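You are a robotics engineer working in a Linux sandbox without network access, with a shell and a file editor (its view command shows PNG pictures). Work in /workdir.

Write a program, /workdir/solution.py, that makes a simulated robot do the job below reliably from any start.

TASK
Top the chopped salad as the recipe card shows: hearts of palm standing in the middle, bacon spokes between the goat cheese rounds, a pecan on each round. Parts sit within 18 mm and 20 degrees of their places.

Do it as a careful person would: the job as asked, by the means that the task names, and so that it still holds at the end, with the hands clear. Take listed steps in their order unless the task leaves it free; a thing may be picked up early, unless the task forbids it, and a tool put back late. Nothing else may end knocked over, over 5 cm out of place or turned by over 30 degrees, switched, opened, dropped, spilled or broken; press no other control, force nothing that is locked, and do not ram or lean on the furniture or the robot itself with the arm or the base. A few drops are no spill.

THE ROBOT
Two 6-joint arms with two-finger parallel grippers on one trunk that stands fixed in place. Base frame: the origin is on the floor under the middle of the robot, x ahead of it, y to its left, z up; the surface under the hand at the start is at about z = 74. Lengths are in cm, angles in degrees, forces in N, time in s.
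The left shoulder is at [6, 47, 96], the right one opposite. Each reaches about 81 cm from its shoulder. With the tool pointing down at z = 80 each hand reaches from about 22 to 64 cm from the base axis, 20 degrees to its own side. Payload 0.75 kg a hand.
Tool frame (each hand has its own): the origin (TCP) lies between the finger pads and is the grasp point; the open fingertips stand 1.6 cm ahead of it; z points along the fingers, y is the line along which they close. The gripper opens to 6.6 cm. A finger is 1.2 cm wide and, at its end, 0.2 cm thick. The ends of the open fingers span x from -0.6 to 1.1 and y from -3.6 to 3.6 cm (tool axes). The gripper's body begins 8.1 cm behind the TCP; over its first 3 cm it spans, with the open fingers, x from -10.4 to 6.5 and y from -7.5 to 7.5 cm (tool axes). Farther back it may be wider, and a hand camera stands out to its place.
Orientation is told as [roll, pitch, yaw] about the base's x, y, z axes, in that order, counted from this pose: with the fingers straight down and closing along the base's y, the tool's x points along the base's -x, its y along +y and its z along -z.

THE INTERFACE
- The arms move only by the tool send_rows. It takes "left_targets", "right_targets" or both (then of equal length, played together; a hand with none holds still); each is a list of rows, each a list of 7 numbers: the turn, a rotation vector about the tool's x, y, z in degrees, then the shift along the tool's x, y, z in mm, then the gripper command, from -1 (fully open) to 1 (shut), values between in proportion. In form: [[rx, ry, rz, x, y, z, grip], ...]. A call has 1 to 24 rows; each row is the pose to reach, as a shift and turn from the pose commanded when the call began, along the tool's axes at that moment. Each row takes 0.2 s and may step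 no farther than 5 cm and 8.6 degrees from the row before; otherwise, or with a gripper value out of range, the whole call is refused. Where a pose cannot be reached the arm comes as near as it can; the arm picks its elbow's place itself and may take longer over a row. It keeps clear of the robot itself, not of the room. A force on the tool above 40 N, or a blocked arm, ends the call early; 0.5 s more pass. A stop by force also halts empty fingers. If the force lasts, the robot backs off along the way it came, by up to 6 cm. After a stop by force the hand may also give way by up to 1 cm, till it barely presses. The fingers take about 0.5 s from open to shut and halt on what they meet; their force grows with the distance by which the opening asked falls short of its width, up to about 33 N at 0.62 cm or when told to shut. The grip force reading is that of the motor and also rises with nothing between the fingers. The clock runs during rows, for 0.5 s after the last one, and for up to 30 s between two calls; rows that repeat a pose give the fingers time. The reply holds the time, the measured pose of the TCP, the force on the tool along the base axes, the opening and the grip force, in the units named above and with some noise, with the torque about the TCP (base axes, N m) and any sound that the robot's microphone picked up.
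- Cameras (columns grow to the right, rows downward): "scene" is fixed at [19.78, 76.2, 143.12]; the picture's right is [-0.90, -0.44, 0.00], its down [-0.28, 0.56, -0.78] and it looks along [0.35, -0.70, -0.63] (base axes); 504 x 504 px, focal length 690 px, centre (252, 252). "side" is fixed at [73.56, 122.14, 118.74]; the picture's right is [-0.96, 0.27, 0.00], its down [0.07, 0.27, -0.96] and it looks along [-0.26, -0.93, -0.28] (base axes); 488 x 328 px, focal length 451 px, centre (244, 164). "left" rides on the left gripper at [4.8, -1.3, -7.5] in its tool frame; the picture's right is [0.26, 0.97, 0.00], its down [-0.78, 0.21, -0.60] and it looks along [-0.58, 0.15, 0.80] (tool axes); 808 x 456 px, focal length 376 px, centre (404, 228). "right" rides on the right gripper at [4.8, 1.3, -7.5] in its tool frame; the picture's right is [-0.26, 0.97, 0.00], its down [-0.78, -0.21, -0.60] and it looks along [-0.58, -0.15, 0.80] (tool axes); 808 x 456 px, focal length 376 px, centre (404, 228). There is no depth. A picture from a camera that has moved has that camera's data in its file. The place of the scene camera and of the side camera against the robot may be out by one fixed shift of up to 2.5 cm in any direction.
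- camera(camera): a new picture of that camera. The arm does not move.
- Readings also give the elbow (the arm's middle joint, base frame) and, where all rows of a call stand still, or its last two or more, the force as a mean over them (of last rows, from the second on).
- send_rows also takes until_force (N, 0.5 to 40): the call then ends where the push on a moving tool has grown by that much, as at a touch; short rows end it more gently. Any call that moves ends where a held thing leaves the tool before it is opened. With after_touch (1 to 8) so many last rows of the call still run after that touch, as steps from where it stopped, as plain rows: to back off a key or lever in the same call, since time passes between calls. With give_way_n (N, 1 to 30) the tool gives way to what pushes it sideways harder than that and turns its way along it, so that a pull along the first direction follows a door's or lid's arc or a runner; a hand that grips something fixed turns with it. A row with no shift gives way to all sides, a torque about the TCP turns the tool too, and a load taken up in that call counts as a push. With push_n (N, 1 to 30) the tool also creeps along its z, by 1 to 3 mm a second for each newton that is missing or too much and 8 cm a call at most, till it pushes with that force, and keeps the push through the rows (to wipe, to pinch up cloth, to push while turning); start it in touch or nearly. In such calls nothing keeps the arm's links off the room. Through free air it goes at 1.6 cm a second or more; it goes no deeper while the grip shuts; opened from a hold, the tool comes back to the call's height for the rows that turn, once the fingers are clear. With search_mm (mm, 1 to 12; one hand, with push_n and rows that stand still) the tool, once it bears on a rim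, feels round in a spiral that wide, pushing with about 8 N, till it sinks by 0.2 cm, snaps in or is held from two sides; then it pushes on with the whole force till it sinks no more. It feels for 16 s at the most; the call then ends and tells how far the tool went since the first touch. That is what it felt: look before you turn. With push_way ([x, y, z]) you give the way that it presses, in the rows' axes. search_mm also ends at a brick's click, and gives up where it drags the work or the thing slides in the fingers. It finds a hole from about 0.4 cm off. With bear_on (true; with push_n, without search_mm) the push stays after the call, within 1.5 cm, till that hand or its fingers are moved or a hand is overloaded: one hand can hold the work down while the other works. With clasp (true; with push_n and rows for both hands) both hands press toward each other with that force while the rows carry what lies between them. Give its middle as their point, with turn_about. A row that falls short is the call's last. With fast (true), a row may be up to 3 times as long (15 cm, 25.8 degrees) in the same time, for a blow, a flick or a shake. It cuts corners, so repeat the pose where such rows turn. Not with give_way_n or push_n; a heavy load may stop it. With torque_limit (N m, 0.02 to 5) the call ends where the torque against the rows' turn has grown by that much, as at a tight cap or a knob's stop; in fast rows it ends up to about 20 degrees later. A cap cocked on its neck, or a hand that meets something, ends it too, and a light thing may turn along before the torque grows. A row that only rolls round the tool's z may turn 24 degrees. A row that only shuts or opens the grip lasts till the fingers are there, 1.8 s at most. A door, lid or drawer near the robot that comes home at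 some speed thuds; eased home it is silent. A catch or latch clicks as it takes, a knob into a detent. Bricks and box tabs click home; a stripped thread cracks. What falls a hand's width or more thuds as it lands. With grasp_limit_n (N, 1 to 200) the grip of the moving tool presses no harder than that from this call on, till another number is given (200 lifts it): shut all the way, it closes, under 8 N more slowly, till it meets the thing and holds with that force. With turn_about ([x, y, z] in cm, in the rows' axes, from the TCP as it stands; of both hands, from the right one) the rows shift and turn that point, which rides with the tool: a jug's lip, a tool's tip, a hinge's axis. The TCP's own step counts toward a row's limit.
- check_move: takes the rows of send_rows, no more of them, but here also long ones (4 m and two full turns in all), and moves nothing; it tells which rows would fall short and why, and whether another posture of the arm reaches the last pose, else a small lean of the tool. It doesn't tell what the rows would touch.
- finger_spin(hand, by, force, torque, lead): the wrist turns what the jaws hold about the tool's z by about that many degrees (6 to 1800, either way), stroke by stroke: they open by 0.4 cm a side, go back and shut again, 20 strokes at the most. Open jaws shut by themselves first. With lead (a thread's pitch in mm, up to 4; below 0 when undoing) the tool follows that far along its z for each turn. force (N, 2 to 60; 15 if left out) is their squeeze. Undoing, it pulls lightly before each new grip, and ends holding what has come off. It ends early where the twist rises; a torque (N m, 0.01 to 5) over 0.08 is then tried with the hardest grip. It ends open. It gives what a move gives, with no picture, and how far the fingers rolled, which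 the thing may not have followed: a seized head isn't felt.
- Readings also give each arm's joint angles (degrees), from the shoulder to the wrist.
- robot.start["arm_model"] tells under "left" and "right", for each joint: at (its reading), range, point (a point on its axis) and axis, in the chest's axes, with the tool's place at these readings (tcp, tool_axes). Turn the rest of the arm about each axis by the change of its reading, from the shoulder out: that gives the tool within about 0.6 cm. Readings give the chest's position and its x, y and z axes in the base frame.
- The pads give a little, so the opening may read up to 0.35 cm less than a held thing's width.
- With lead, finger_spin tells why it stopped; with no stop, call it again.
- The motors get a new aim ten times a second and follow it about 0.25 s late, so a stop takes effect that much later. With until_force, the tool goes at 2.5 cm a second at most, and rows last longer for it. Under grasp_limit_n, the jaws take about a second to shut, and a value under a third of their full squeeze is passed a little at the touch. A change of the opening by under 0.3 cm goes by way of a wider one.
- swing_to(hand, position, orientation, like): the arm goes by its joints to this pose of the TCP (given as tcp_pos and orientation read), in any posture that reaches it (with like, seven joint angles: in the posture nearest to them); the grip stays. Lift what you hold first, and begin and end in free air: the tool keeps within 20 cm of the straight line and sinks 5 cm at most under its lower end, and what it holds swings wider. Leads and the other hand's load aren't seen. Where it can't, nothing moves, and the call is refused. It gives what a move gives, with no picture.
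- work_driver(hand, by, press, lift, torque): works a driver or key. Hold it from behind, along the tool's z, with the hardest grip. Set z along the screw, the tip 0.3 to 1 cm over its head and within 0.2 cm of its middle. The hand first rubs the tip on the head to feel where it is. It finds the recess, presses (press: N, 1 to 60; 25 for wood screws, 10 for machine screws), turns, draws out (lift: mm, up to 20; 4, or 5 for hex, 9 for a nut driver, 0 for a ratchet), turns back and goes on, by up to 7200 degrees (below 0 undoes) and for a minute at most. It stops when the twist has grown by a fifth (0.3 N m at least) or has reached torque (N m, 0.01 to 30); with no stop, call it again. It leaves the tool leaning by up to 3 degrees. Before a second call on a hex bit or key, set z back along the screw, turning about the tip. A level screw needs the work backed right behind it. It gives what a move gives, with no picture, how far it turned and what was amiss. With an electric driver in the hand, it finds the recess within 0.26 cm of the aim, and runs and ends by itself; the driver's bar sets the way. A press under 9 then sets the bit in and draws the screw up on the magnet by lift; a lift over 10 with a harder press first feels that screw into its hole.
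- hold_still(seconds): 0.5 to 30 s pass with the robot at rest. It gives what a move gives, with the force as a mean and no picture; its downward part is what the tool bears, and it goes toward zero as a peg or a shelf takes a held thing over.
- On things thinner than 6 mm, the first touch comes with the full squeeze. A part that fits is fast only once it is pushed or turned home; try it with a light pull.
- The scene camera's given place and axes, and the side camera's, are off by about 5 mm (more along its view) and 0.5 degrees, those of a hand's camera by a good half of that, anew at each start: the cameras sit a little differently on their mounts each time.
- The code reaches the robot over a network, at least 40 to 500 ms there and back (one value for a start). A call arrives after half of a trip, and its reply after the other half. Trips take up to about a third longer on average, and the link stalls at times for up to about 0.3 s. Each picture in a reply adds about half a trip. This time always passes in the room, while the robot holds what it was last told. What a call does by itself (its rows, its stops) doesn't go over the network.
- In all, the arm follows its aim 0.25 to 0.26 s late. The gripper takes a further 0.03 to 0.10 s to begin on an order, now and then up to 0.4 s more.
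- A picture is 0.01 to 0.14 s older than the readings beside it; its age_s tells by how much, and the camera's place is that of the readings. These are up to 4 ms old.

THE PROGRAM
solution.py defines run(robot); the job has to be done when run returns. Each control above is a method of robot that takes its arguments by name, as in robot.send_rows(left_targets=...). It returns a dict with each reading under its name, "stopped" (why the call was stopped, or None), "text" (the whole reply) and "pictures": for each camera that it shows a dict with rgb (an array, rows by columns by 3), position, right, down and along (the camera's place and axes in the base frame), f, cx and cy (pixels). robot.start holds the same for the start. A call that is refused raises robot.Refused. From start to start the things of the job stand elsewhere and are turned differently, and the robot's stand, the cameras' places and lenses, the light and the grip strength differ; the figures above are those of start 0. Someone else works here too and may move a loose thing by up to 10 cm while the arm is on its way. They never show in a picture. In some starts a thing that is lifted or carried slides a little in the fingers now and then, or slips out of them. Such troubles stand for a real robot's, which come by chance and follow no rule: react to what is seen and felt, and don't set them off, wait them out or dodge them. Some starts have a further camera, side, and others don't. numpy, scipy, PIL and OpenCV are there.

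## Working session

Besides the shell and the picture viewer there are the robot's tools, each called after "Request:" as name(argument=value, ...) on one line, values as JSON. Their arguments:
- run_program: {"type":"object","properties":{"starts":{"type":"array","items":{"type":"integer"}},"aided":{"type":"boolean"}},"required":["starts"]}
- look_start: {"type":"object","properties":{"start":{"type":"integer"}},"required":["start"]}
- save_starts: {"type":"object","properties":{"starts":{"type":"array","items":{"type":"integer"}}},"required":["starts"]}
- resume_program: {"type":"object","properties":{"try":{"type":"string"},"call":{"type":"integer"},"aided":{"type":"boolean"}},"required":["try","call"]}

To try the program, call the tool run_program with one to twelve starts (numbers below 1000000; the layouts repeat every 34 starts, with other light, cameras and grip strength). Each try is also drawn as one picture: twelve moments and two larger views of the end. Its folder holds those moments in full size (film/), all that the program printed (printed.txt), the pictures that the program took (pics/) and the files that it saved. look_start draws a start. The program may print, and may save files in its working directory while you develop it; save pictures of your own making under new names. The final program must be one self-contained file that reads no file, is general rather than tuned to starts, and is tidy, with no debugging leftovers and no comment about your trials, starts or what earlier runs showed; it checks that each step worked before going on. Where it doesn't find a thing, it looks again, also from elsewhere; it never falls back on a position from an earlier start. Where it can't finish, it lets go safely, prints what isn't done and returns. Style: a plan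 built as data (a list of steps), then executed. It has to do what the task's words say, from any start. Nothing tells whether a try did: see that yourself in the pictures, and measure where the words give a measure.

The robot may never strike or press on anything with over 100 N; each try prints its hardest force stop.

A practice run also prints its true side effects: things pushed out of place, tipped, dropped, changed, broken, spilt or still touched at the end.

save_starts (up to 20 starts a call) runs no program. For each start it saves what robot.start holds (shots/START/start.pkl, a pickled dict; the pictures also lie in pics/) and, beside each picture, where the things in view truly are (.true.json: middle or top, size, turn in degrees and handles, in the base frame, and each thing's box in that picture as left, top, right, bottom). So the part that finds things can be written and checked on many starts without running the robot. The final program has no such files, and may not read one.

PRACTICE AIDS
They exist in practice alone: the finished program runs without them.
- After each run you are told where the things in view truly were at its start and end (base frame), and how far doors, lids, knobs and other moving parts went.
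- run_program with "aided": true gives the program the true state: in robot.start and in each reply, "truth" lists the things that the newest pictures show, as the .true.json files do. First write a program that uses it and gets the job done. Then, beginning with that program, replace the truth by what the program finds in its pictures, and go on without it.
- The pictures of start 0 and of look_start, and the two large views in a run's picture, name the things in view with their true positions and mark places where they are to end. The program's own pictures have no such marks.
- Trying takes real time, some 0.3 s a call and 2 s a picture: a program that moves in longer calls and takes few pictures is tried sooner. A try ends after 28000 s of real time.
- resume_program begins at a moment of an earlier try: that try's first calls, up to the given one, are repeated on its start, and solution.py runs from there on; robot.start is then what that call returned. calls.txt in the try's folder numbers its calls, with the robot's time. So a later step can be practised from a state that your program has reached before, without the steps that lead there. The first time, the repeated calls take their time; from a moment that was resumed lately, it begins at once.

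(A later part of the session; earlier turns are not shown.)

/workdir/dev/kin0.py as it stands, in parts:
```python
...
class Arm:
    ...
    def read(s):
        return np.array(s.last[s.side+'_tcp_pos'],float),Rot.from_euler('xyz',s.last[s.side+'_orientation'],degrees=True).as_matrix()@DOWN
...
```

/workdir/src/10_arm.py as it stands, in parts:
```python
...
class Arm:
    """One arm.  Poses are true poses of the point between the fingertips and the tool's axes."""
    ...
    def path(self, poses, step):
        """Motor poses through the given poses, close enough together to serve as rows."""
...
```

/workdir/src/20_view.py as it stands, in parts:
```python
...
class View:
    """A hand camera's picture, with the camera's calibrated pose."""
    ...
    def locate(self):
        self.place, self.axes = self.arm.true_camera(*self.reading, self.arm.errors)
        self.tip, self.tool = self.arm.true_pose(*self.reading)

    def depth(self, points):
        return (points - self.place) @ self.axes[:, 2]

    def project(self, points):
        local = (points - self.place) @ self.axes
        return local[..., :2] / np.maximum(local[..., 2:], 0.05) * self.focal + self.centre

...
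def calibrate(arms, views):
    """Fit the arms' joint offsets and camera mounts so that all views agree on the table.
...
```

```bash
cd /workdir; ls; ls src dev runs; cat src/10_arm.py
```

```text
dev
pics
runs
shots
solution.py
src
start0
dev:
ba.py
ba2.py
base.py
c1.png
c2.png
card.py
card2.py
card3.py
collect.py
fing.py
fm_left.png
fm_right.png
kin0.py
m1.png
m2.png
m2.py
mont.py
mount.py
o1.txt
o2.txt
o30.txt
pnp.py
surv.py
tab.py
top.py

runs:
002_start1
004_start0
005_start0
006_start25
007_start24
008_start14
008_start3
008_start30
008_start8
009_start12
009_start14
009_start18
009_start3
009_start36
009_start4
009_start7
009_start8

src:
10_arm.py
20_view.py
"""Top the chopped salad as the recipe card shows.

Both hand cameras survey the table.  The same pictures calibrate the arms against the
marble's veins and locate the plate and the parts.  The recipe is a list of steps; each is
carried out by planned picks and places, and is checked in new pictures.
Lengths are in cm, angles in degrees, all in the base frame unless told otherwise.
"""
from dataclasses import dataclass, field
from itertools import combinations, product

import cv2
import numpy as np
from numpy.linalg import norm
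from scipy.optimize import least_squares, linear_sum_assignment
from scipy.spatial.transform import Rotation

# ---------------------------------------------------------------- geometry

TABLE = 74.0
UP = np.array([0.0, 0.0, 1.0])
DOWN = np.diag([-1.0, 1.0, -1.0])      # tool axes with the fingers straight down
TIP = np.array([0.38, 0.0, 1.6])       # the point between the fingertips, tool frame
TIP_CORNER = np.array([0.87, 3.35, 1.6])
FULL_OPENING = 6.6


def unit(v):
    return v / np.maximum(norm(v, axis=-1, keepdims=True), 1e-9)


def wrap(angle, period=360.0):
    return (angle + period / 2) % period - period / 2


def heading(angle):
    a = np.radians(angle)
    return np.stack([np.cos(a), np.sin(a), 0 * a], axis=-1)


def bearing(v):
    return np.degrees(np.arctan2(v[..., 1], v[..., 0]))


def angle_between(a, b):
    return np.degrees(np.arccos(np.clip((unit(a) * unit(b)).sum(-1), -1, 1)))


def turn(rotvec):
    v = np.asarray(rotvec, float)
    return Rotation.from_rotvec(v.reshape(-1, 3), degrees=True).as_matrix().reshape(*v.shape, 3)


def rotvec_of(axes):
    return Rotation.from_matrix(axes).as_rotvec(degrees=True)


def apply(axes, v):
    return (axes @ np.asarray(v, float)[..., None])[..., 0]


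def swing(a, b):
    """The shortest turn that takes direction a to direction b."""
    return turn(unit(np.cross(a, b)) * angle_between(a, b)[..., None])


def tool_axes(yaw, pitch=0.0, roll=0.0):
    """Tool axes whose closing line lies across yaw and is inclined by roll."""
    angles = np.stack(np.broadcast_arrays(yaw, roll, pitch), axis=-1)
    axes = Rotation.from_euler("ZXY", angles.reshape(-1, 3), degrees=True).as_matrix()
    return axes.reshape(*angles.shape, 3) @ DOWN


def leaning_axes(lean, yaw):
    """Tool axes turned by yaw, then leant so that the fingers point along lean."""
    return turn([lean[1], -lean[0], 0]) @ turn(UP * yaw) @ DOWN


# ---------------------------------------------------------------- arms

class Trouble(Exception):
    """Something that keeps a step from being finished."""


class Arm:
    """One arm.  Poses are true poses of the point between the fingertips and the tool's axes."""

    def __init__(self, robot, side):
        self.robot, self.side, self.reply = robot, side, robot.start
        self.sign = 1 if side == "left" else -1
        model, chest = robot.start["arm_model"][side], np.array(robot.start["chest position"])
        points, tcp = np.array(model["point"]) + chest, np.array(model["tcp"]) + chest
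        self.shoulder = points[1]
        self.upper, self.fore = norm(points[3] - points[1]), norm(points[5] - points[3])
        self.hand = norm(tcp - points[5])
        self.reach = self.upper + self.fore - 0.6
        axes, picture = Rotation.from_matrix(np.transpose(model["tool_axes"])).as_matrix(), robot.start["pictures"][side]
        self.mount_place = axes.T @ (picture["position"] - tcp)
        self.mount_axes = axes.T @ camera_axes(picture)
        self.errors = np.zeros(12)         # six joint offsets, the camera's turn and its shift
        self.aim = (tcp, DOWN)             # the commanded TCP pose, as the motors count it
        self.opening = FULL_OPENING

    def linkage(self, tcp, axes):
        """Axis and pivot of each of the six joints at a TCP pose."""
        wrist = tcp - self.hand * axes[..., 2]
        span = norm(wrist - self.shoulder, axis=-1, keepdims=True)
        out = (wrist - self.shoulder) / span
        across = unit(np.cross(UP, out))
        along = (self.upper ** 2 - self.fore ** 2 + span ** 2) / (2 * span)
        elbow = self.shoulder + along * out + np.sqrt(np.maximum(self.upper ** 2 - along ** 2, 0)) * np.cross(out, across)
        forearm = unit(wrist - elbow)
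        hinge = unit(np.cross(forearm, axes[..., 2]))
        return [(UP, self.shoulder), (across, self.shoulder), (across, elbow),
                (forearm, wrist), (hinge, wrist), (axes[..., 2], wrist)]

    def with_offsets(self, tcp, axes, offsets):
        for (axis, pivot), offset in zip(self.linkage(tcp, axes)[::-1], offsets[::-1]):
            change = turn(axis * offset)
            tcp, axes = pivot + apply(change, tcp - pivot), change @ axes
        return tcp, axes

    def true_camera(self, tcp, axes, errors):
        tcp, axes = self.with_offsets(tcp, axes, errors[:6])
        return tcp + apply(axes, self.mount_place + errors[9:]), axes @ turn(errors[6:9]) @ self.mount_axes

    def slack(self, tip, axes):
        """How much farther the wrist could stretch; negative where the pose is out of bounds."""
        tcp = tip - apply(axes, TIP)
        _, (across, _), _, (forearm, wrist), (hinge, _), _ = self.linkage(tcp, axes)
        bend = angle_between(forearm, axes[..., 2])
        fit = (angle_between(hinge, axes[..., 1]) < 163) & (angle_between(hinge, across) < 75)
        fit &= (bend > 15) & (bend < 118) & (norm((wrist - self.shoulder)[..., :2], axis=-1) > 17)
        return np.where(fit, self.reach - norm(wrist - self.shoulder, axis=-1), -99.0)

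    def reading(self):
        angles = Rotation.from_euler("xyz", self.reply[self.side + "_orientation"], degrees=True)
        return np.array(self.reply[self.side + "_tcp_pos"], float), angles.as_matrix() @ DOWN

    def true_pose(self, tcp, axes):
        tcp, axes = self.with_offsets(tcp, axes, self.errors[:6])
        return tcp + axes @ TIP, axes

    @property
    def pose(self):
        return self.true_pose(*self.reading())

    @property
    def aimed(self):
        return self.true_pose(*self.aim)

    @property
    def width(self):
        return self.reply[self.side + "_width"]

    def coordinates(self, tip, axes):
        """Place, lean and yaw, the yaw counted so that paths avoid the wrist's end stops."""
        lean = swing(-UP, axes[:, 2])
        tilt = rotvec_of(lean)
        outward = bearing(tip - (self.hand + TIP[2]) * axes[:, 2] - self.shoulder)
        return np.r_[tip, -tilt[1], tilt[0], outward + wrap(bearing(-(lean.T @ axes)[:, 0]) - outward)]

    def motor_pose(self, coordinates):
        """The TCP pose to command, leant outward as far as the arm's length calls for."""
        tip, lean, yaw = coordinates[:3], coordinates[3:5].copy(), coordinates[5]
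        for _ in range(40):
            axes = leaning_axes(lean, yaw)
            wrist = tip - axes @ TIP - self.hand * axes[:, 2] - self.shoulder
            excess = norm(wrist) - self.reach - 0.3
            if excess < 0.01:
                break
            lean += unit(wrist[:2]) * min(2.5 * excess, 4.0)
        return self.with_offsets(tip - axes @ TIP, axes, -self.errors[:6])

    def path(self, poses, step):
        """Motor poses through the given poses, close enough together to serve as rows."""
        rows, here = [self.aim], self.coordinates(*self.aimed)
        for pose in poses:
            there = self.coordinates(*pose)
            change = there - here
            count = int(max(norm(change[:3]) / step, (norm(change[3:5]) + abs(change[5])) / 7.5)) + 1
            for count in range(count, count + 30):
                leg = [self.motor_pose(here + change * (i + 1) / count) for i in range(count)]
                if all(norm(b[0] - a[0]) < 4.8 and norm(rotvec_of(a[1].T @ b[1])) < 8.3
                       for a, b in zip([rows[-1]] + leg, leg)):
                    break
            rows, here = rows + leg, there
        return rows[1:]

    def send(self, poses, openings, **options):
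        """Play motor poses as rows.  Returns False if the robot did not play them to the end."""
        for first in range(0, len(poses), 20):
            chunk, (tcp, axes) = poses[first:first + 20], self.aim
            rows = [[*rotvec_of(axes.T @ a), *(axes.T @ (p - tcp) * 10), 1 - 2 * opening / FULL_OPENING]
                    for (p, a), opening in zip(chunk, openings[first:])]
            self.reply = self.robot.send_rows(**{self.side + "_targets": np.array(rows).tolist()}, **options)
            self.opening = openings[first + len(chunk) - 1]
            reached, reached_axes = self.reading()
            if self.reply["stopped"] or norm(reached - chunk[-1][0]) > 4:
                self.aim = self.nearest_on_path([self.aim] + chunk, reached, reached_axes)
                return False
            self.aim = chunk[-1]
        return True

    @staticmethod
    def nearest_on_path(poses, tcp, axes):
        """Where a stop has left the command: on the rows' line, as far as the tool got."""
        along = [(a[0] + share * (b[0] - a[0]), a[1] @ turn(share * rotvec_of(a[1].T @ b[1])))
                 for a, b in zip(poses, poses[1:]) for share in np.linspace(0, 1, 11)]
        best = min(along, key=lambda pose: norm(pose[0] - tcp) + 0.05 * norm(rotvec_of(pose[1].T @ axes)))
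        return best if norm(best[0] - tcp) < 2.5 else (tcp, axes)

    def move(self, *poses, opening=None, step=3.5, hold=1, **options):
        rows = self.path(poses, step)
        rows += [rows[-1]] * hold
        opening = self.opening if opening is None else float(np.clip(opening, 0, FULL_OPENING))
        return self.send(rows, [opening] * len(rows), **options)

    def look(self):
        return View(self, self.robot.camera(camera=self.side)["pictures"][self.side])
```

```bash
cd /workdir; cat src/20_view.py; cat dev/collect.py
```

```text
# ---------------------------------------------------------------- pictures and calibration

# Outline of a finger in the tool frame: x, distance outward from its pad, z.
FINGER = np.array([[-0.15, 0, 1.6], [0.9, 0, 1.6], [-0.15, 0.2, 1.6], [0.9, 0.2, 1.6],
                   [-0.9, 0, -3.4], [2.2, 0, -3.4], [-0.9, 2.0, -3.4], [2.2, 2.0, -3.4],
                   [-1.3, 0, -5.5], [3.1, 0, -5.5], [-1.3, 2.7, -5.5], [3.1, 2.7, -5.5]])


def camera_axes(picture):
    axes = np.transpose([picture["right"], picture["down"], picture["along"]])
    return Rotation.from_matrix(axes).as_matrix()


def dilate(mask, size):
    disc = cv2.getStructuringElement(cv2.MORPH_ELLIPSE, (size, size))
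    return cv2.dilate(mask.astype(np.uint8), disc) > 0


def blur(image, sigma):
    return cv2.GaussianBlur(image.astype(np.float32), (0, 0), sigma)


def sample(image, pixels, outside=0.0):
    flat = pixels.reshape(-1, pixels.shape[-2], 2).astype(np.float32)
    values = cv2.remap(image.astype(np.float32, copy=False), flat, None, cv2.INTER_LINEAR, borderValue=(outside,) * 4)
    return values.reshape(*pixels.shape[:-1], *image.shape[2:])


class View:
    """A hand camera's picture, with the camera's calibrated pose."""

    def __init__(self, arm, picture):
        self.arm, self.rgb, self.width = arm, picture["rgb"], arm.width
        self.focal, self.centre = picture["f"], np.array([picture["cx"], picture["cy"]]) - 0.5
        axes = camera_axes(picture) @ arm.mount_axes.T
        self.reading = (picture["position"] - axes @ arm.mount_place, axes)
        self.locate()

    def locate(self):
        self.place, self.axes = self.arm.true_camera(*self.reading, self.arm.errors)
        self.tip, self.tool = self.arm.true_pose(*self.reading)

    def depth(self, points):
        return (points - self.place) @ self.axes[:, 2]

    def project(self, points):
        local = (points - self.place) @ self.axes
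        return local[..., :2] / np.maximum(local[..., 2:], 0.05) * self.focal + self.centre

    def rays(self, pixels):
        """Directions of pixels in the camera's own axes."""
        flat = (pixels - self.centre) / self.focal
        return np.concatenate([flat, np.ones_like(flat[..., :1])], axis=-1)

    def on_level(self, pixels, height):
        rays = self.rays(pixels) @ self.axes.T
        return self.place + rays * (height - self.place[2]) / np.minimum(rays[..., 2:], -1e-3)

    def dark_parts(self):
        """The large dark regions that reach the picture's lower edge: the fingers."""
        value = blur(self.rgb.max(axis=2), 0.8)
        dark = ~dilate(value > np.percentile(value, 25) + 38, 3)
        count, labels = cv2.connectedComponents(dilate(dark, 3).astype(np.uint8))
        return np.isin(labels, [n for n in np.unique(labels[-1]) if n])

    def fingertip_corner(self, side):
        """Ray to the outer corner of an open finger's tip, or None if it doesn't stand out."""
        expected = self.project(self.tip + self.tool @ (TIP_CORNER * [1, side, 1] - TIP))
        pixels = np.argwhere(self.dark_parts())[:, ::-1]
        pixels = pixels[norm(pixels - expected, axis=1) < 55]
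        if len(pixels) < 100:
            return None
        corner = pixels[np.argmax(pixels @ [-0.7 * side, -1])]
        return self.rays(corner.astype(float)) if norm(corner - expected) < 40 else None

    def vein_features(self):
        """SIFT features of the bare marble, seen from above: table points, rays and descriptors."""
        scale, size = 11.0, 640
        middle = self.place[:2] + self.axes[:2, 2] * 14
        offsets = (np.arange(size) - size / 2) / scale
        grid = np.stack(np.broadcast_arrays(middle[0] + offsets[None], middle[1] + offsets[:, None], TABLE), axis=-1)
        colour = sample(blur(self.rgb, 0.8), self.project(grid))
        grey = colour.mean(axis=2)
        inside = (grid[..., 0] > 20) & (grid[..., 0] < 72) & (abs(grid[..., 1]) < 56) & (norm(grid - self.place, axis=2) < 48)
        inside &= grey > 65
        if inside.sum() < 5000:
            return None
        tint = colour / (grey[..., None] + 1)
        foreign = inside & (norm(tint - np.median(tint[inside], axis=0), axis=2) > 0.16)
        bare = (~dilate(~inside, 7) & ~dilate(~dilate(~foreign, 3), 25)).astype(np.float32)
        level = blur(grey * bare, 13) / (blur(bare, 13) + 1e-4)
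        veins = np.clip(128 + 700 * bare * (grey / (level + 1) - 1), 0, 255).astype(np.uint8)
        keys, descriptors = cv2.SIFT_create(1200, contrastThreshold=0.012).detectAndCompute(
            veins, (~dilate(bare == 0, 9)).astype(np.uint8))
        if len(keys) < 12:
            return None
        flat = middle + (np.array([key.pt for key in keys]) - size / 2) / scale
        return flat, self.rays(self.project(np.c_[flat, np.full(len(flat), TABLE)])), descriptors


def match_veins(first, second, radius):
    """Index pairs of features that show the same spot of the table."""
    near = (norm(first[0][:, None] - second[0][None], axis=2) < radius).astype(np.uint8)
    pairs = np.array([(m[0].queryIdx, m[0].trainIdx) for m in cv2.BFMatcher().knnMatch(first[2], second[2], 2, near)
                      if len(m) == 2 and m[0].distance < min(0.72 * m[1].distance, 270)])
    if len(pairs) < 10:
        return []
    _, agree = cv2.findHomography(first[0][pairs[:, 0]], second[0][pairs[:, 1]], cv2.RANSAC, 0.15)
    if agree is None or agree.sum() < 10:
        return []
    return np.random.default_rng(0).permutation(pairs[agree.ravel() > 0])[:30]


def calibrate(arms, views):
    """Fit the arms' joint offsets and camera mounts so that all views agree on the table.

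    Returns the typical disagreement that is left.
    """
    features = [view.vein_features() for view in views]
    links = [(i, j, features[i][1][a], features[j][1][b]) for i, j in combinations(range(len(views)), 2)
             if features[i] and features[j] for a, b in match_veins(features[i], features[j], 9.0)]
    if len(links) < 150:
        return np.inf
    first, second, first_rays, second_rays = map(np.array, zip(*links))
    own = [np.array([view.arm is arm for view in views]) for arm in arms]
    tcps, tools = (np.array(part) for part in zip(*[view.reading for view in views]))
    corners = []
    for n, side in product(range(len(arms)), (-1, 1)):
        seen = [view.fingertip_corner(side) for view in views if view.arm is arms[n] and view.width > FULL_OPENING - 0.1]
        seen = [ray for ray in seen if ray is not None]
        if seen:
            corners.append((n, TIP_CORNER * [1, side, 1], np.median(seen, axis=0)))
    spread = np.tile([0.6, 0.3, 0.4, 3, 3, 3] + [0.4] * 3 + [0.3, 0.3, 0.4], len(arms))

    def gaps(errors):
        places, axes = np.zeros_like(tcps), np.zeros_like(tools)
        for arm, mine, error in zip(arms, own, errors):
            places[mine], axes[mine] = arm.true_camera(tcps[mine], tools[mine], error)
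        spots = []
        for index, rays in ((first, first_rays), (second, second_rays)):
            rays = apply(axes[index], rays)
            spots.append(places[index, :2] + rays[:, :2] * (TABLE - places[index, 2:]) / rays[:, 2:])
        return spots[0] - spots[1]

    def residuals(flat, tolerance):
        errors = flat.reshape(-1, 12)
        gap = gaps(errors)
        size = np.maximum(norm(gap, axis=1, keepdims=True) / tolerance, 1e-6)
        parts = [(gap * np.sqrt(np.log1p(size ** 2)) / size / 0.3).ravel(), flat / spread]
        for n, corner, ray in corners:
            local = (corner - arms[n].mount_place - errors[n, 9:]) @ turn(errors[n, 6:9]) @ arms[n].mount_axes
            parts.append((local[:2] / local[2] - ray[:2]) / 0.004)
        return np.concatenate(parts)

    flat = np.concatenate([arm.errors for arm in arms])
    for tolerance in (2.0, 0.5, 0.15):
        flat = least_squares(residuals, flat, args=(tolerance,), x_scale=spread, max_nfev=25).x
    for arm, error in zip(arms, flat.reshape(-1, 12)):
        arm.errors = error
    for view in views:
        view.locate()
    return float(np.median(norm(gaps(flat.reshape(-1, 12)), axis=1)))


# Survey poses of the left hand, mirrored for the right: fingertips, lean, yaw.
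SURVEY = [((34, 22, 91), (0, 0), -130), ((50, 30, 97), (-9, 4), -60), ((58, 30, 97), (19, -6), -30),
          ((58, 18, 97), (17, -10), 0), ((46, 42, 92), (-10, 1), 30), ((30, 26, 88), (0, 0), 60),
          ((38, 22, 97), (16, -12), 110), ((54, 10, 97), (16, -12), 110), ((58, 38, 97), (20, -3), 140),
          ((38, 34, 97), (19, -8), 120)]
REST = ((27, 40, 98), (0, 0), 0)


def mirrored(arm, pose):
    tip, lean, yaw = pose
    return np.multiply(tip, [1.0, arm.sign, 1]), leaning_axes(np.multiply(lean, [1, arm.sign]), yaw * arm.sign)


class Rec:
    def __init__(s,robot):
        s.r=robot; s.start=robot.start; s.Refused=robot.Refused; s.log=[]; s.last=robot.start
    def send_rows(s,**k): s.last=s.r.send_rows(**k); return s.last
    def camera(s,camera):
        r=s.r.camera(camera=camera)
        s.log.append(dict(cam=camera,pic=r['pictures'][camera],truth=r.get('truth'),read={n:v for n,v in s.last.items() if n not in('truth','text','pictures')}))
        return r
def run(robot):
    import pickle,time
    robot=Rec(robot); rng=np.random.default_rng(int(robot.start['left_tcp_pos'][0]*100))
    arms=[Arm(robot,k) for k in ('left','right')]; views=[]
    for a in arms[::-1]: a.move(mirrored(a,REST))
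    for a in arms:
        for p in SURVEY:
            if not a.move(mirrored(a,p)): print('short',p,a.reply['stopped'])
            views.append(a.look())
        a.move(mirrored(a,REST))
    t=time.process_time(); print('cal',round(calibrate(arms,views),3),round(time.process_time()-t,1))
    T={tuple(t['centre']):t for e in robot.log for t in e['truth']}.values()
    for a in arms:
        for t in [t for t in T if t['size'][0]<7 and (t['name'][0] in 'hg')==(a.side=='left')]:
            c=np.array(t['centre']); az=bearing(c-a.shoulder); u=heading(az)[:2]; d=norm((c-a.shoulder)[:2])
            for rel in ((rng.uniform(-40,40),rng.choice([-1,1])*rng.uniform(100,150)) if t['tilt'] else (rng.uniform(-150,150),)):
                R=leaning_axes(u*max(0,(d-58)*3),az+rel)
                tip=c-R@np.array([-0.,0,1])*rng.uniform(4.5,8); p,Q=a.aimed
                a.move((np.r_[p[:2],87],Q),(np.r_[tip[:2],87],R),(tip,R)); a.look()
        p,Q=a.aimed; a.move((np.r_[p[:2],90],Q),mirrored(a,REST))
    pickle.dump(dict(start=robot.start,log=robot.log),open('log.pkl','wb'))
```

View /workdir/start0/pics/000_scene.png

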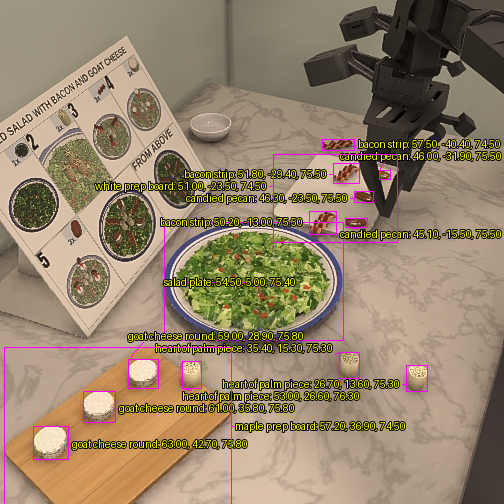

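```bash
cd /workdir; cat dev/tab.py; cat dev/top.py; cat dev/base.py; python3 - <<'E'
import pickle
d=pickle.load(open('runs/009_start8/log.pkl','rb'))
print(len(d['log']))
for t in d['start']['truth']: print(t)
print(d['log'][0]['read'].keys())
print({k:(v if k!='rgb' else v.shape) for k,v in d['log'][0]['pic'].items()})
E
```

```text
import json,glob,pickle,numpy as np
from PIL import Image
for s in range(40):
    d=pickle.load(open(f'shots/{s}/start.pkl','rb'))
    th={}
    for f in glob.glob(f'shots/{s}/pics/*.true.json'):
        for t in json.load(open(f))['things']:
            th[(t['name'],tuple(t['centre']))]=t
    print('==',s,list(d['pictures']),[d['pictures'][c]['rgb'].shape[:2] for c in d['pictures']],[d['pictures'][c]['f'] for c in d['pictures']],d['pictures']['scene']['position'],d['chest position'])
    by={}
    for (n,c),t in sorted(th.items()):
        by.setdefault(n,[]).append(f"({c[0]:.0f},{c[1]:.0f},{t['foot_top_z'][0]:.1f} y{t['yaw']:.0f}"+(f" t{t['tilt']}" if t['tilt'] else '')+")")
    sz={n:t['size'] for (n,c),t in th.items()}
    print('   '+' | '.join(f"{n.split()[0]}{sz[n] if s<3 else ''} "+''.join(v) for n,v in by.items()))
import sys,pickle,json,numpy as np,cv2
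ims=[]
for s in [int(x) for x in sys.argv[1:]]:
    d=pickle.load(open(f'shots/{s}/start.pkl','rb')); p=d['pictures']['scene']
    k=3.3; xs=np.arange(105,10,-1/k); ys=np.arange(75,-75,-1/k); Y,X=np.meshgrid(ys,xs)
    P=np.stack([X,Y,X*0+74],-1)-p['position']
    u=P@p['right']/(P@p['along'])*p['f']+p['cx']; v=P@p['down']/(P@p['along'])*p['f']+p['cy']
    o=cv2.remap(p['rgb'][:,:,::-1],u.astype(np.float32),v.astype(np.float32),cv2.INTER_LINEAR)
    for x in (20,40,60,80,100): cv2.line(o,(0,int((105-x)*k)),(999,int((105-x)*k)),(255,255,0),1)
    for y in (-60,-30,0,30,60): cv2.line(o,(int((75-y)*k),0),(int((75-y)*k),999),(255,255,0),1)
    cv2.putText(o,str(s),(5,20),0,.7,(0,0,255),2); ims.append(o)
cv2.imwrite('dev/m1.png',np.vstack([np.hstack(ims[i:i+4]) for i in range(0,len(ims),4)]))
import time, pickle
import numpy as np, cv2
from scipy.spatial.transform import Rotation as Rot
R0=np.diag([-1.,1,-1])
def ori(r,p,y): return Rot.from_euler('xyz',[r,p,y],degrees=True).as_matrix()@R0
class Arm:
    def __init__(s,robot,side):
        s.robot,s.side=robot,side; s.last=robot.start
        s.p,s.R=s.read(); s.g=-1
    def read(s):
        return np.array(s.last[s.side+'_tcp_pos'],float),ori(*s.last[s.side+'_orientation'])
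    def rows(s,p,R,g,step=3.0,astep=8.0,hold=0):
        d=s.R.T@(np.asarray(p,float)-s.p)*10; rv=Rot.from_matrix(s.R.T@R).as_rotvec(degrees=True)
        n=int(max(1,np.ceil(np.linalg.norm(d)/10/step),np.ceil(np.linalg.norm(rv)/astep)))
        return [[*(rv*min(1,(i+1)/n)),*(d*min(1,(i+1)/n)),g] for i in range(n+hold)]
    def go(s,p,R=None,g=None,step=3.0,hold=0,**kw):
        R=s.R if R is None else R; g=s.g if g is None else g
        rows=[[float(x) for x in r] for r in s.rows(p,R,g,step,hold=hold)]
        t=time.time()
        s.last=s.robot.send_rows(**{s.side+'_targets':rows},**kw)
        s.p,s.R,s.g=np.array(p,float),R,g
        L=s.last;k=s.side
        print('go',k,np.round(p,2),len(rows),'->',L[k+'_tcp_pos'],L[k+'_orientation'],'F',L[k+'_contact_force'],'w',L[k+'_width'],L[k+'_finger_force'],(L['stopped'] or '')[:22],'t',L['clock'])
        return s.last
    def resync(s):
        s.p,s.R=s.read()
def truth(r,name):
    return [t for t in r['truth'] if name in t['name']]
34
{'name': 'salad plate', 'centre': [54.1, 1.0, 75.4], 'size': [27.0, 26.6, 2.8], 'yaw': -2.0, 'tilt': 0, 'foot_top_z': [74.0, 76.8]}
{'name': 'heart of palm piece', 'centre': [70.8, 21.8, 75.3], 'size': [2.4, 2.4, 2.6], 'yaw': 49.0, 'tilt': 0, 'foot_top_z': [74.0, 76.6]}
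{'name': 'heart of palm piece', 'centre': [75.3, 25.5, 75.3], 'size': [2.4, 2.4, 2.6], 'yaw': 86.0, 'tilt': 0, 'foot_top_z': [74.0, 76.6]}
{'name': 'heart of palm piece', 'centre': [62.1, 28.2, 75.2], 'size': [2.4, 2.4, 2.6], 'yaw': -72.0, 'tilt': 90, 'foot_top_z': [73.9, 76.5]}
{'name': 'bacon strip', 'centre': [28.1, -17.9, 74.5], 'size': [6.2, 2.2, 1.0], 'yaw': -158.0, 'tilt': 0, 'foot_top_z': [74.0, 75.0]}
{'name': 'bacon strip', 'centre': [40.2, -48.7, 74.5], 'size': [6.2, 2.2, 1.0], 'yaw': -124.0, 'tilt': 0, 'foot_top_z': [74.0, 75.0]}
{'name': 'bacon strip', 'centre': [67.7, -18.6, 74.5], 'size': [6.2, 2.2, 1.0], 'yaw': -57.0, 'tilt': 0, 'foot_top_z': [74.0, 75.0]}
{'name': 'goat cheese round', 'centre': [49.3, 41.2, 75.8], 'size': [3.8, 3.8, 1.6], 'yaw': -166.0, 'tilt': 0, 'foot_top_z': [75.0, 76.6]}
{'name': 'goat cheese round', 'centre': [52.2, 32.5, 75.8], 'size': [3.8, 3.8, 1.6], 'yaw': 15.0, 'tilt': 0, 'foot_top_z': [75.0, 76.6]}
{'name': 'goat cheese round', 'centre': [54.6, 25.7, 75.8], 'size': [3.8, 3.8, 1.6], 'yaw': 23.0, 'tilt': 0, 'foot_top_z': [75.0, 76.6]}
{'name': 'candied pecan', 'centre': [46.7, -16.6, 75.3], 'size': [3.6, 2.1, 0.9], 'yaw': -113.0, 'tilt': 40, 'foot_top_z': [73.7, 77.0]}
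{'name': 'candied pecan', 'centre': [46.5, -26.2, 75.5], 'size': [3.6, 2.1, 0.9], 'yaw': -108.0, 'tilt': 0, 'foot_top_z': [75.0, 75.9]}
{'name': 'candied pecan', 'centre': [46.3, -35.7, 75.5], 'size': [3.6, 2.1, 0.9], 'yaw': 3.0, 'tilt': 0, 'foot_top_z': [75.0, 75.9]}
{'name': 'white prep board', 'centre': [51.0, -28.5, 74.5], 'size': [23.0, 17.0, 1.0], 'yaw': -90.0, 'tilt': 0, 'foot_top_z': [74.0, 75.0]}
{'name': 'maple prep board', 'centre': [48.4, 31.1, 74.5], 'size': [23.0, 17.0, 1.0], 'yaw': -70.0, 'tilt': 0, 'foot_top_z': [74.0, 75.0]}
dict_keys(['stopped', 'clock', 'left_tcp_pos', 'left_orientation', 'left_contact_force', 'left_moment', 'left_width', 'left_finger_force', 'left_joint angles', 'left_elbow', 'right_tcp_pos', 'right_orientation', 'right_contact_force', 'right_moment', 'right_width', 'right_finger_force', 'right_joint angles', 'right_elbow', "left joints allow a turn about the tool's z of", 'chest position', 'chest axes'])
{'position': array([ 35.71,  26.31, 100.34]), 'right': array([ 0.9041, -0.427 , -0.0188]), 'down': array([-0.333 , -0.7312,  0.5954]), 'along': array([-0.268 , -0.532 , -0.8032]), 'f': 375.9, 'cx': 404.0, 'cy': 228.0, 'age_s': 0.045, 'rgb': (456, 808, 3)}
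```

```bash
cd /workdir; mkdir -p cache; cat > dev/load.py <<'E'
import pickle,glob,os,sys,time
import numpy as np
def lib(*extra):
    g={'__name__':'sol'}
    import types
    m=types.ModuleType('sol'); sys.modules['sol']=m
    for f in sorted(glob.glob('/workdir/src/*.py')):
        exec(compile(open(f).read(),f,'exec'),m.__dict__)
    return m
S=lib()
class Fake:
    def __init__(s,start): s.start=start
def load(path,recal=False):
    d=pickle.load(open(path+'/log.pkl','rb'))
    arms={k:S.Arm(Fake(d['start']),k) for k in('left','right')}
    views=[]
    for e in d['log']:
        a=arms[e['cam']]; a.reply={**a.reply,**e['read']}
        v=S.View(a,e['pic']); v.truth=e.get('truth'); views.append(v)
    c='/workdir/cache/'+os.path.basename(path)+'.npy'
    if recal or not os.path.exists(c):
        print('cal',S.calibrate(list(arms.values()),views[:20]))
        np.save(c,[a.errors for a in arms.values()])
    for a,e in zip(arms.values(),np.load(c)): a.errors=e
    for v in views: v.locate()
    return d,arms,views
RUNS=['/workdir/runs/009_start%d'%s for s in (3,4,7,8,12,14,18,36)]
E
cat > dev/crops.py <<'E'
from load import *
import cv2
ims=[]
for r in RUNS:
    d,arms,views=load(r)
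    row=[]
    for v in views[20:]:
        ts=[t for t in v.truth if t['size'][0]<7]
        if not ts: continue
        t=min(ts,key=lambda t:np.linalg.norm(np.cross(np.array(t['centre'])-v.tip,v.tool[:,2])))
        c=np.array(t['centre']); p=v.project(c); sc=v.focal/v.depth(c)
        k=18/sc; M=np.array([[k,0,70-k*p[0]],[0,k,70-k*p[1]]])
        im=cv2.warpAffine(v.rgb[:,:,::-1],M,(140,140),flags=cv2.INTER_AREA)
        cv2.drawMarker(im,(70,70),(0,255,0),0,8,1); cv2.putText(im,f"{t['tilt']}",(2,12),0,.4,(255,0,0),1)
        row.append(im)
    row=(row+[np.zeros((140,140,3),np.uint8)]*14)[:14]
    ims.append(np.hstack(row))
cv2.imwrite('m1.png',np.vstack(ims))
E
cd dev; time python3 crops.py
```

```text
cal 0.04664261944918456
cal 0.055492922385436017
cal 0.05601636229589729
cal 0.049497144133219144
cal 0.06464996014859194
cal 0.04941004553832453
cal 0.04802337752049796
cal 0.05815047163990477
real	2m0.053s
user	2m23.607s
sys	0m4.143s
```

View /workdir/dev/m1.png

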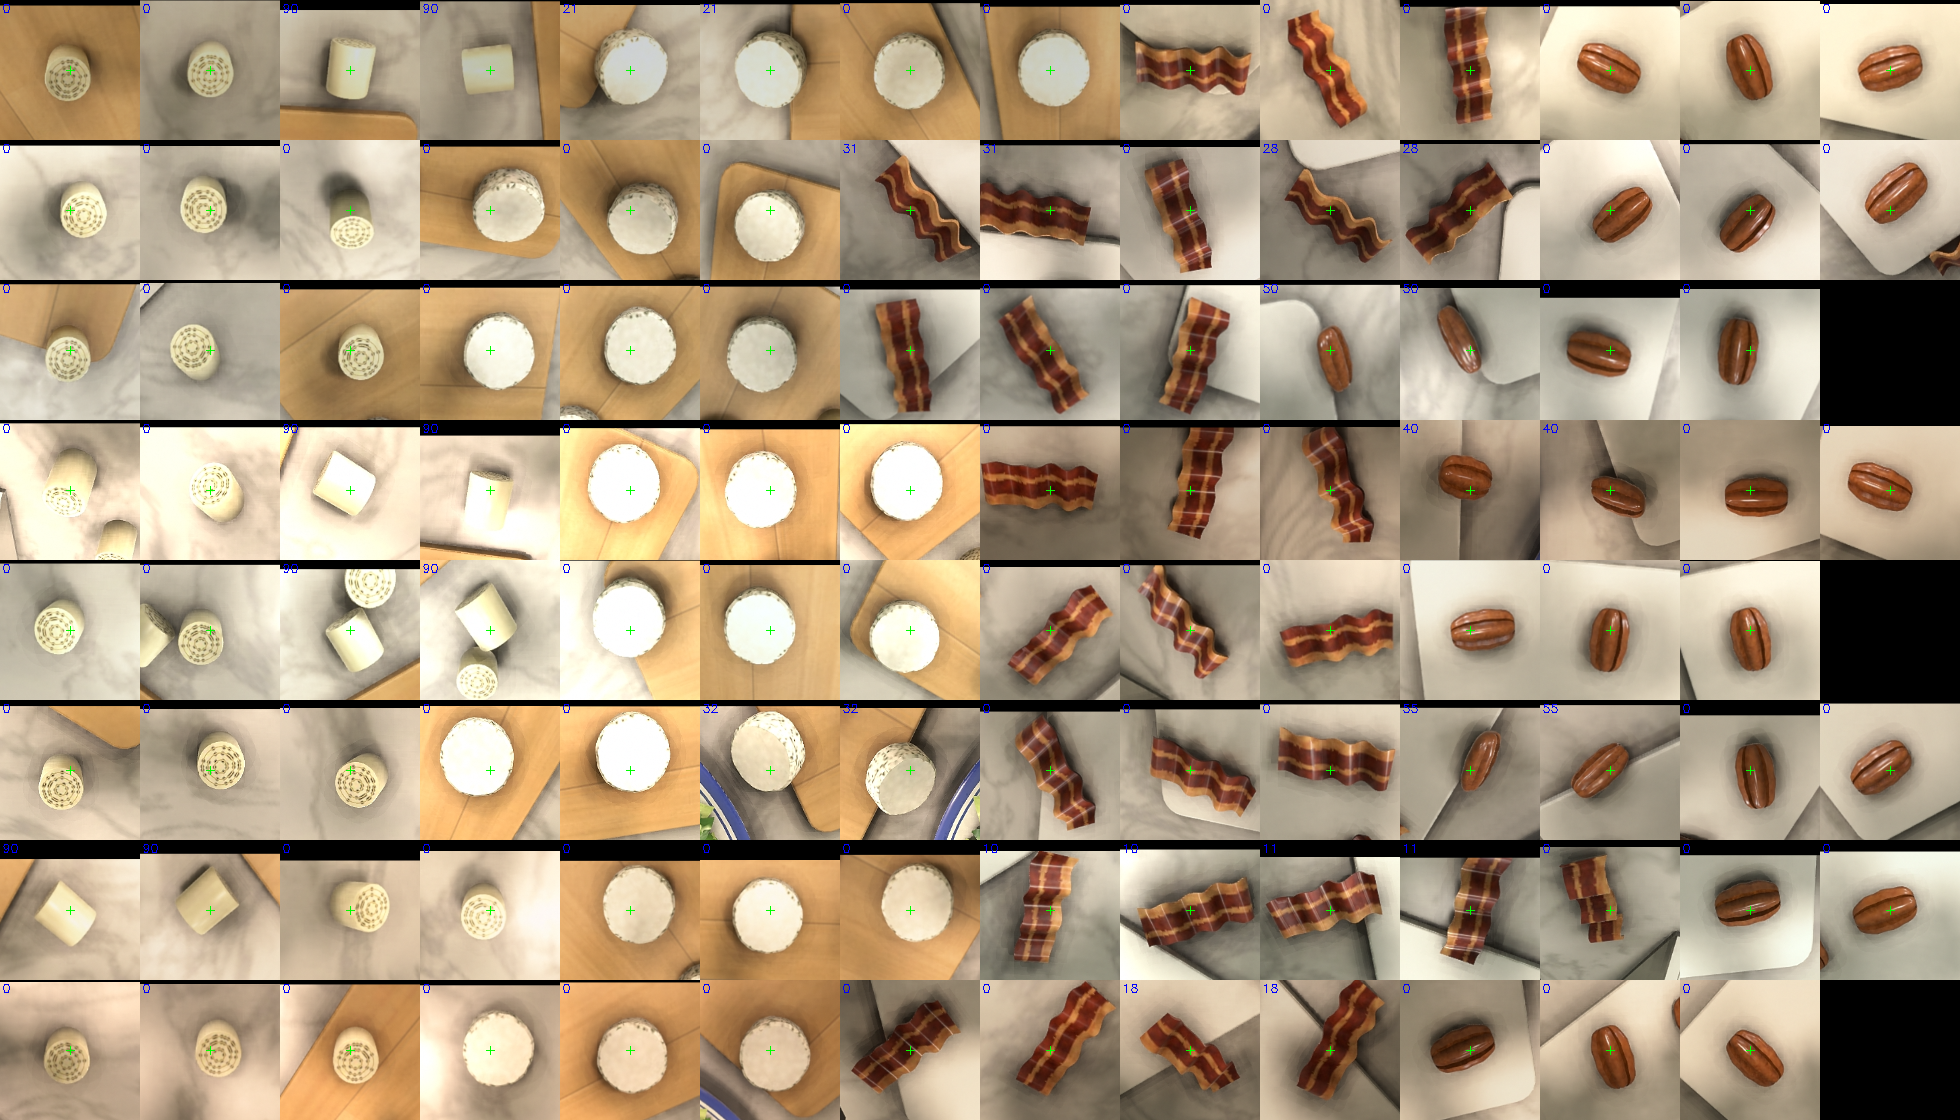

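```bash
cd /workdir/dev; cat > sv.py <<'E'
from load import *
import cv2,sys
d,arms,views=load('/workdir/runs/'+sys.argv[1])
idx=eval(sys.argv[2]); n=int(sys.argv[3]) if len(sys.argv)>3 else 3
ims=[cv2.resize(views[i].rgb[:,:,::-1],None,fx=2.4/n if n>2 else 1,fy=2.4/n if n>2 else 1,interpolation=cv2.INTER_AREA) for i in idx]
while len(ims)%n: ims.append(ims[0]*0)
cv2.imwrite('m1.png',np.vstack([np.hstack(ims[i:i+n]) for i in range(0,len(ims),n)]))
E
python3 sv.py 009_start8 "range(12)"
```

```text
(no output)
```

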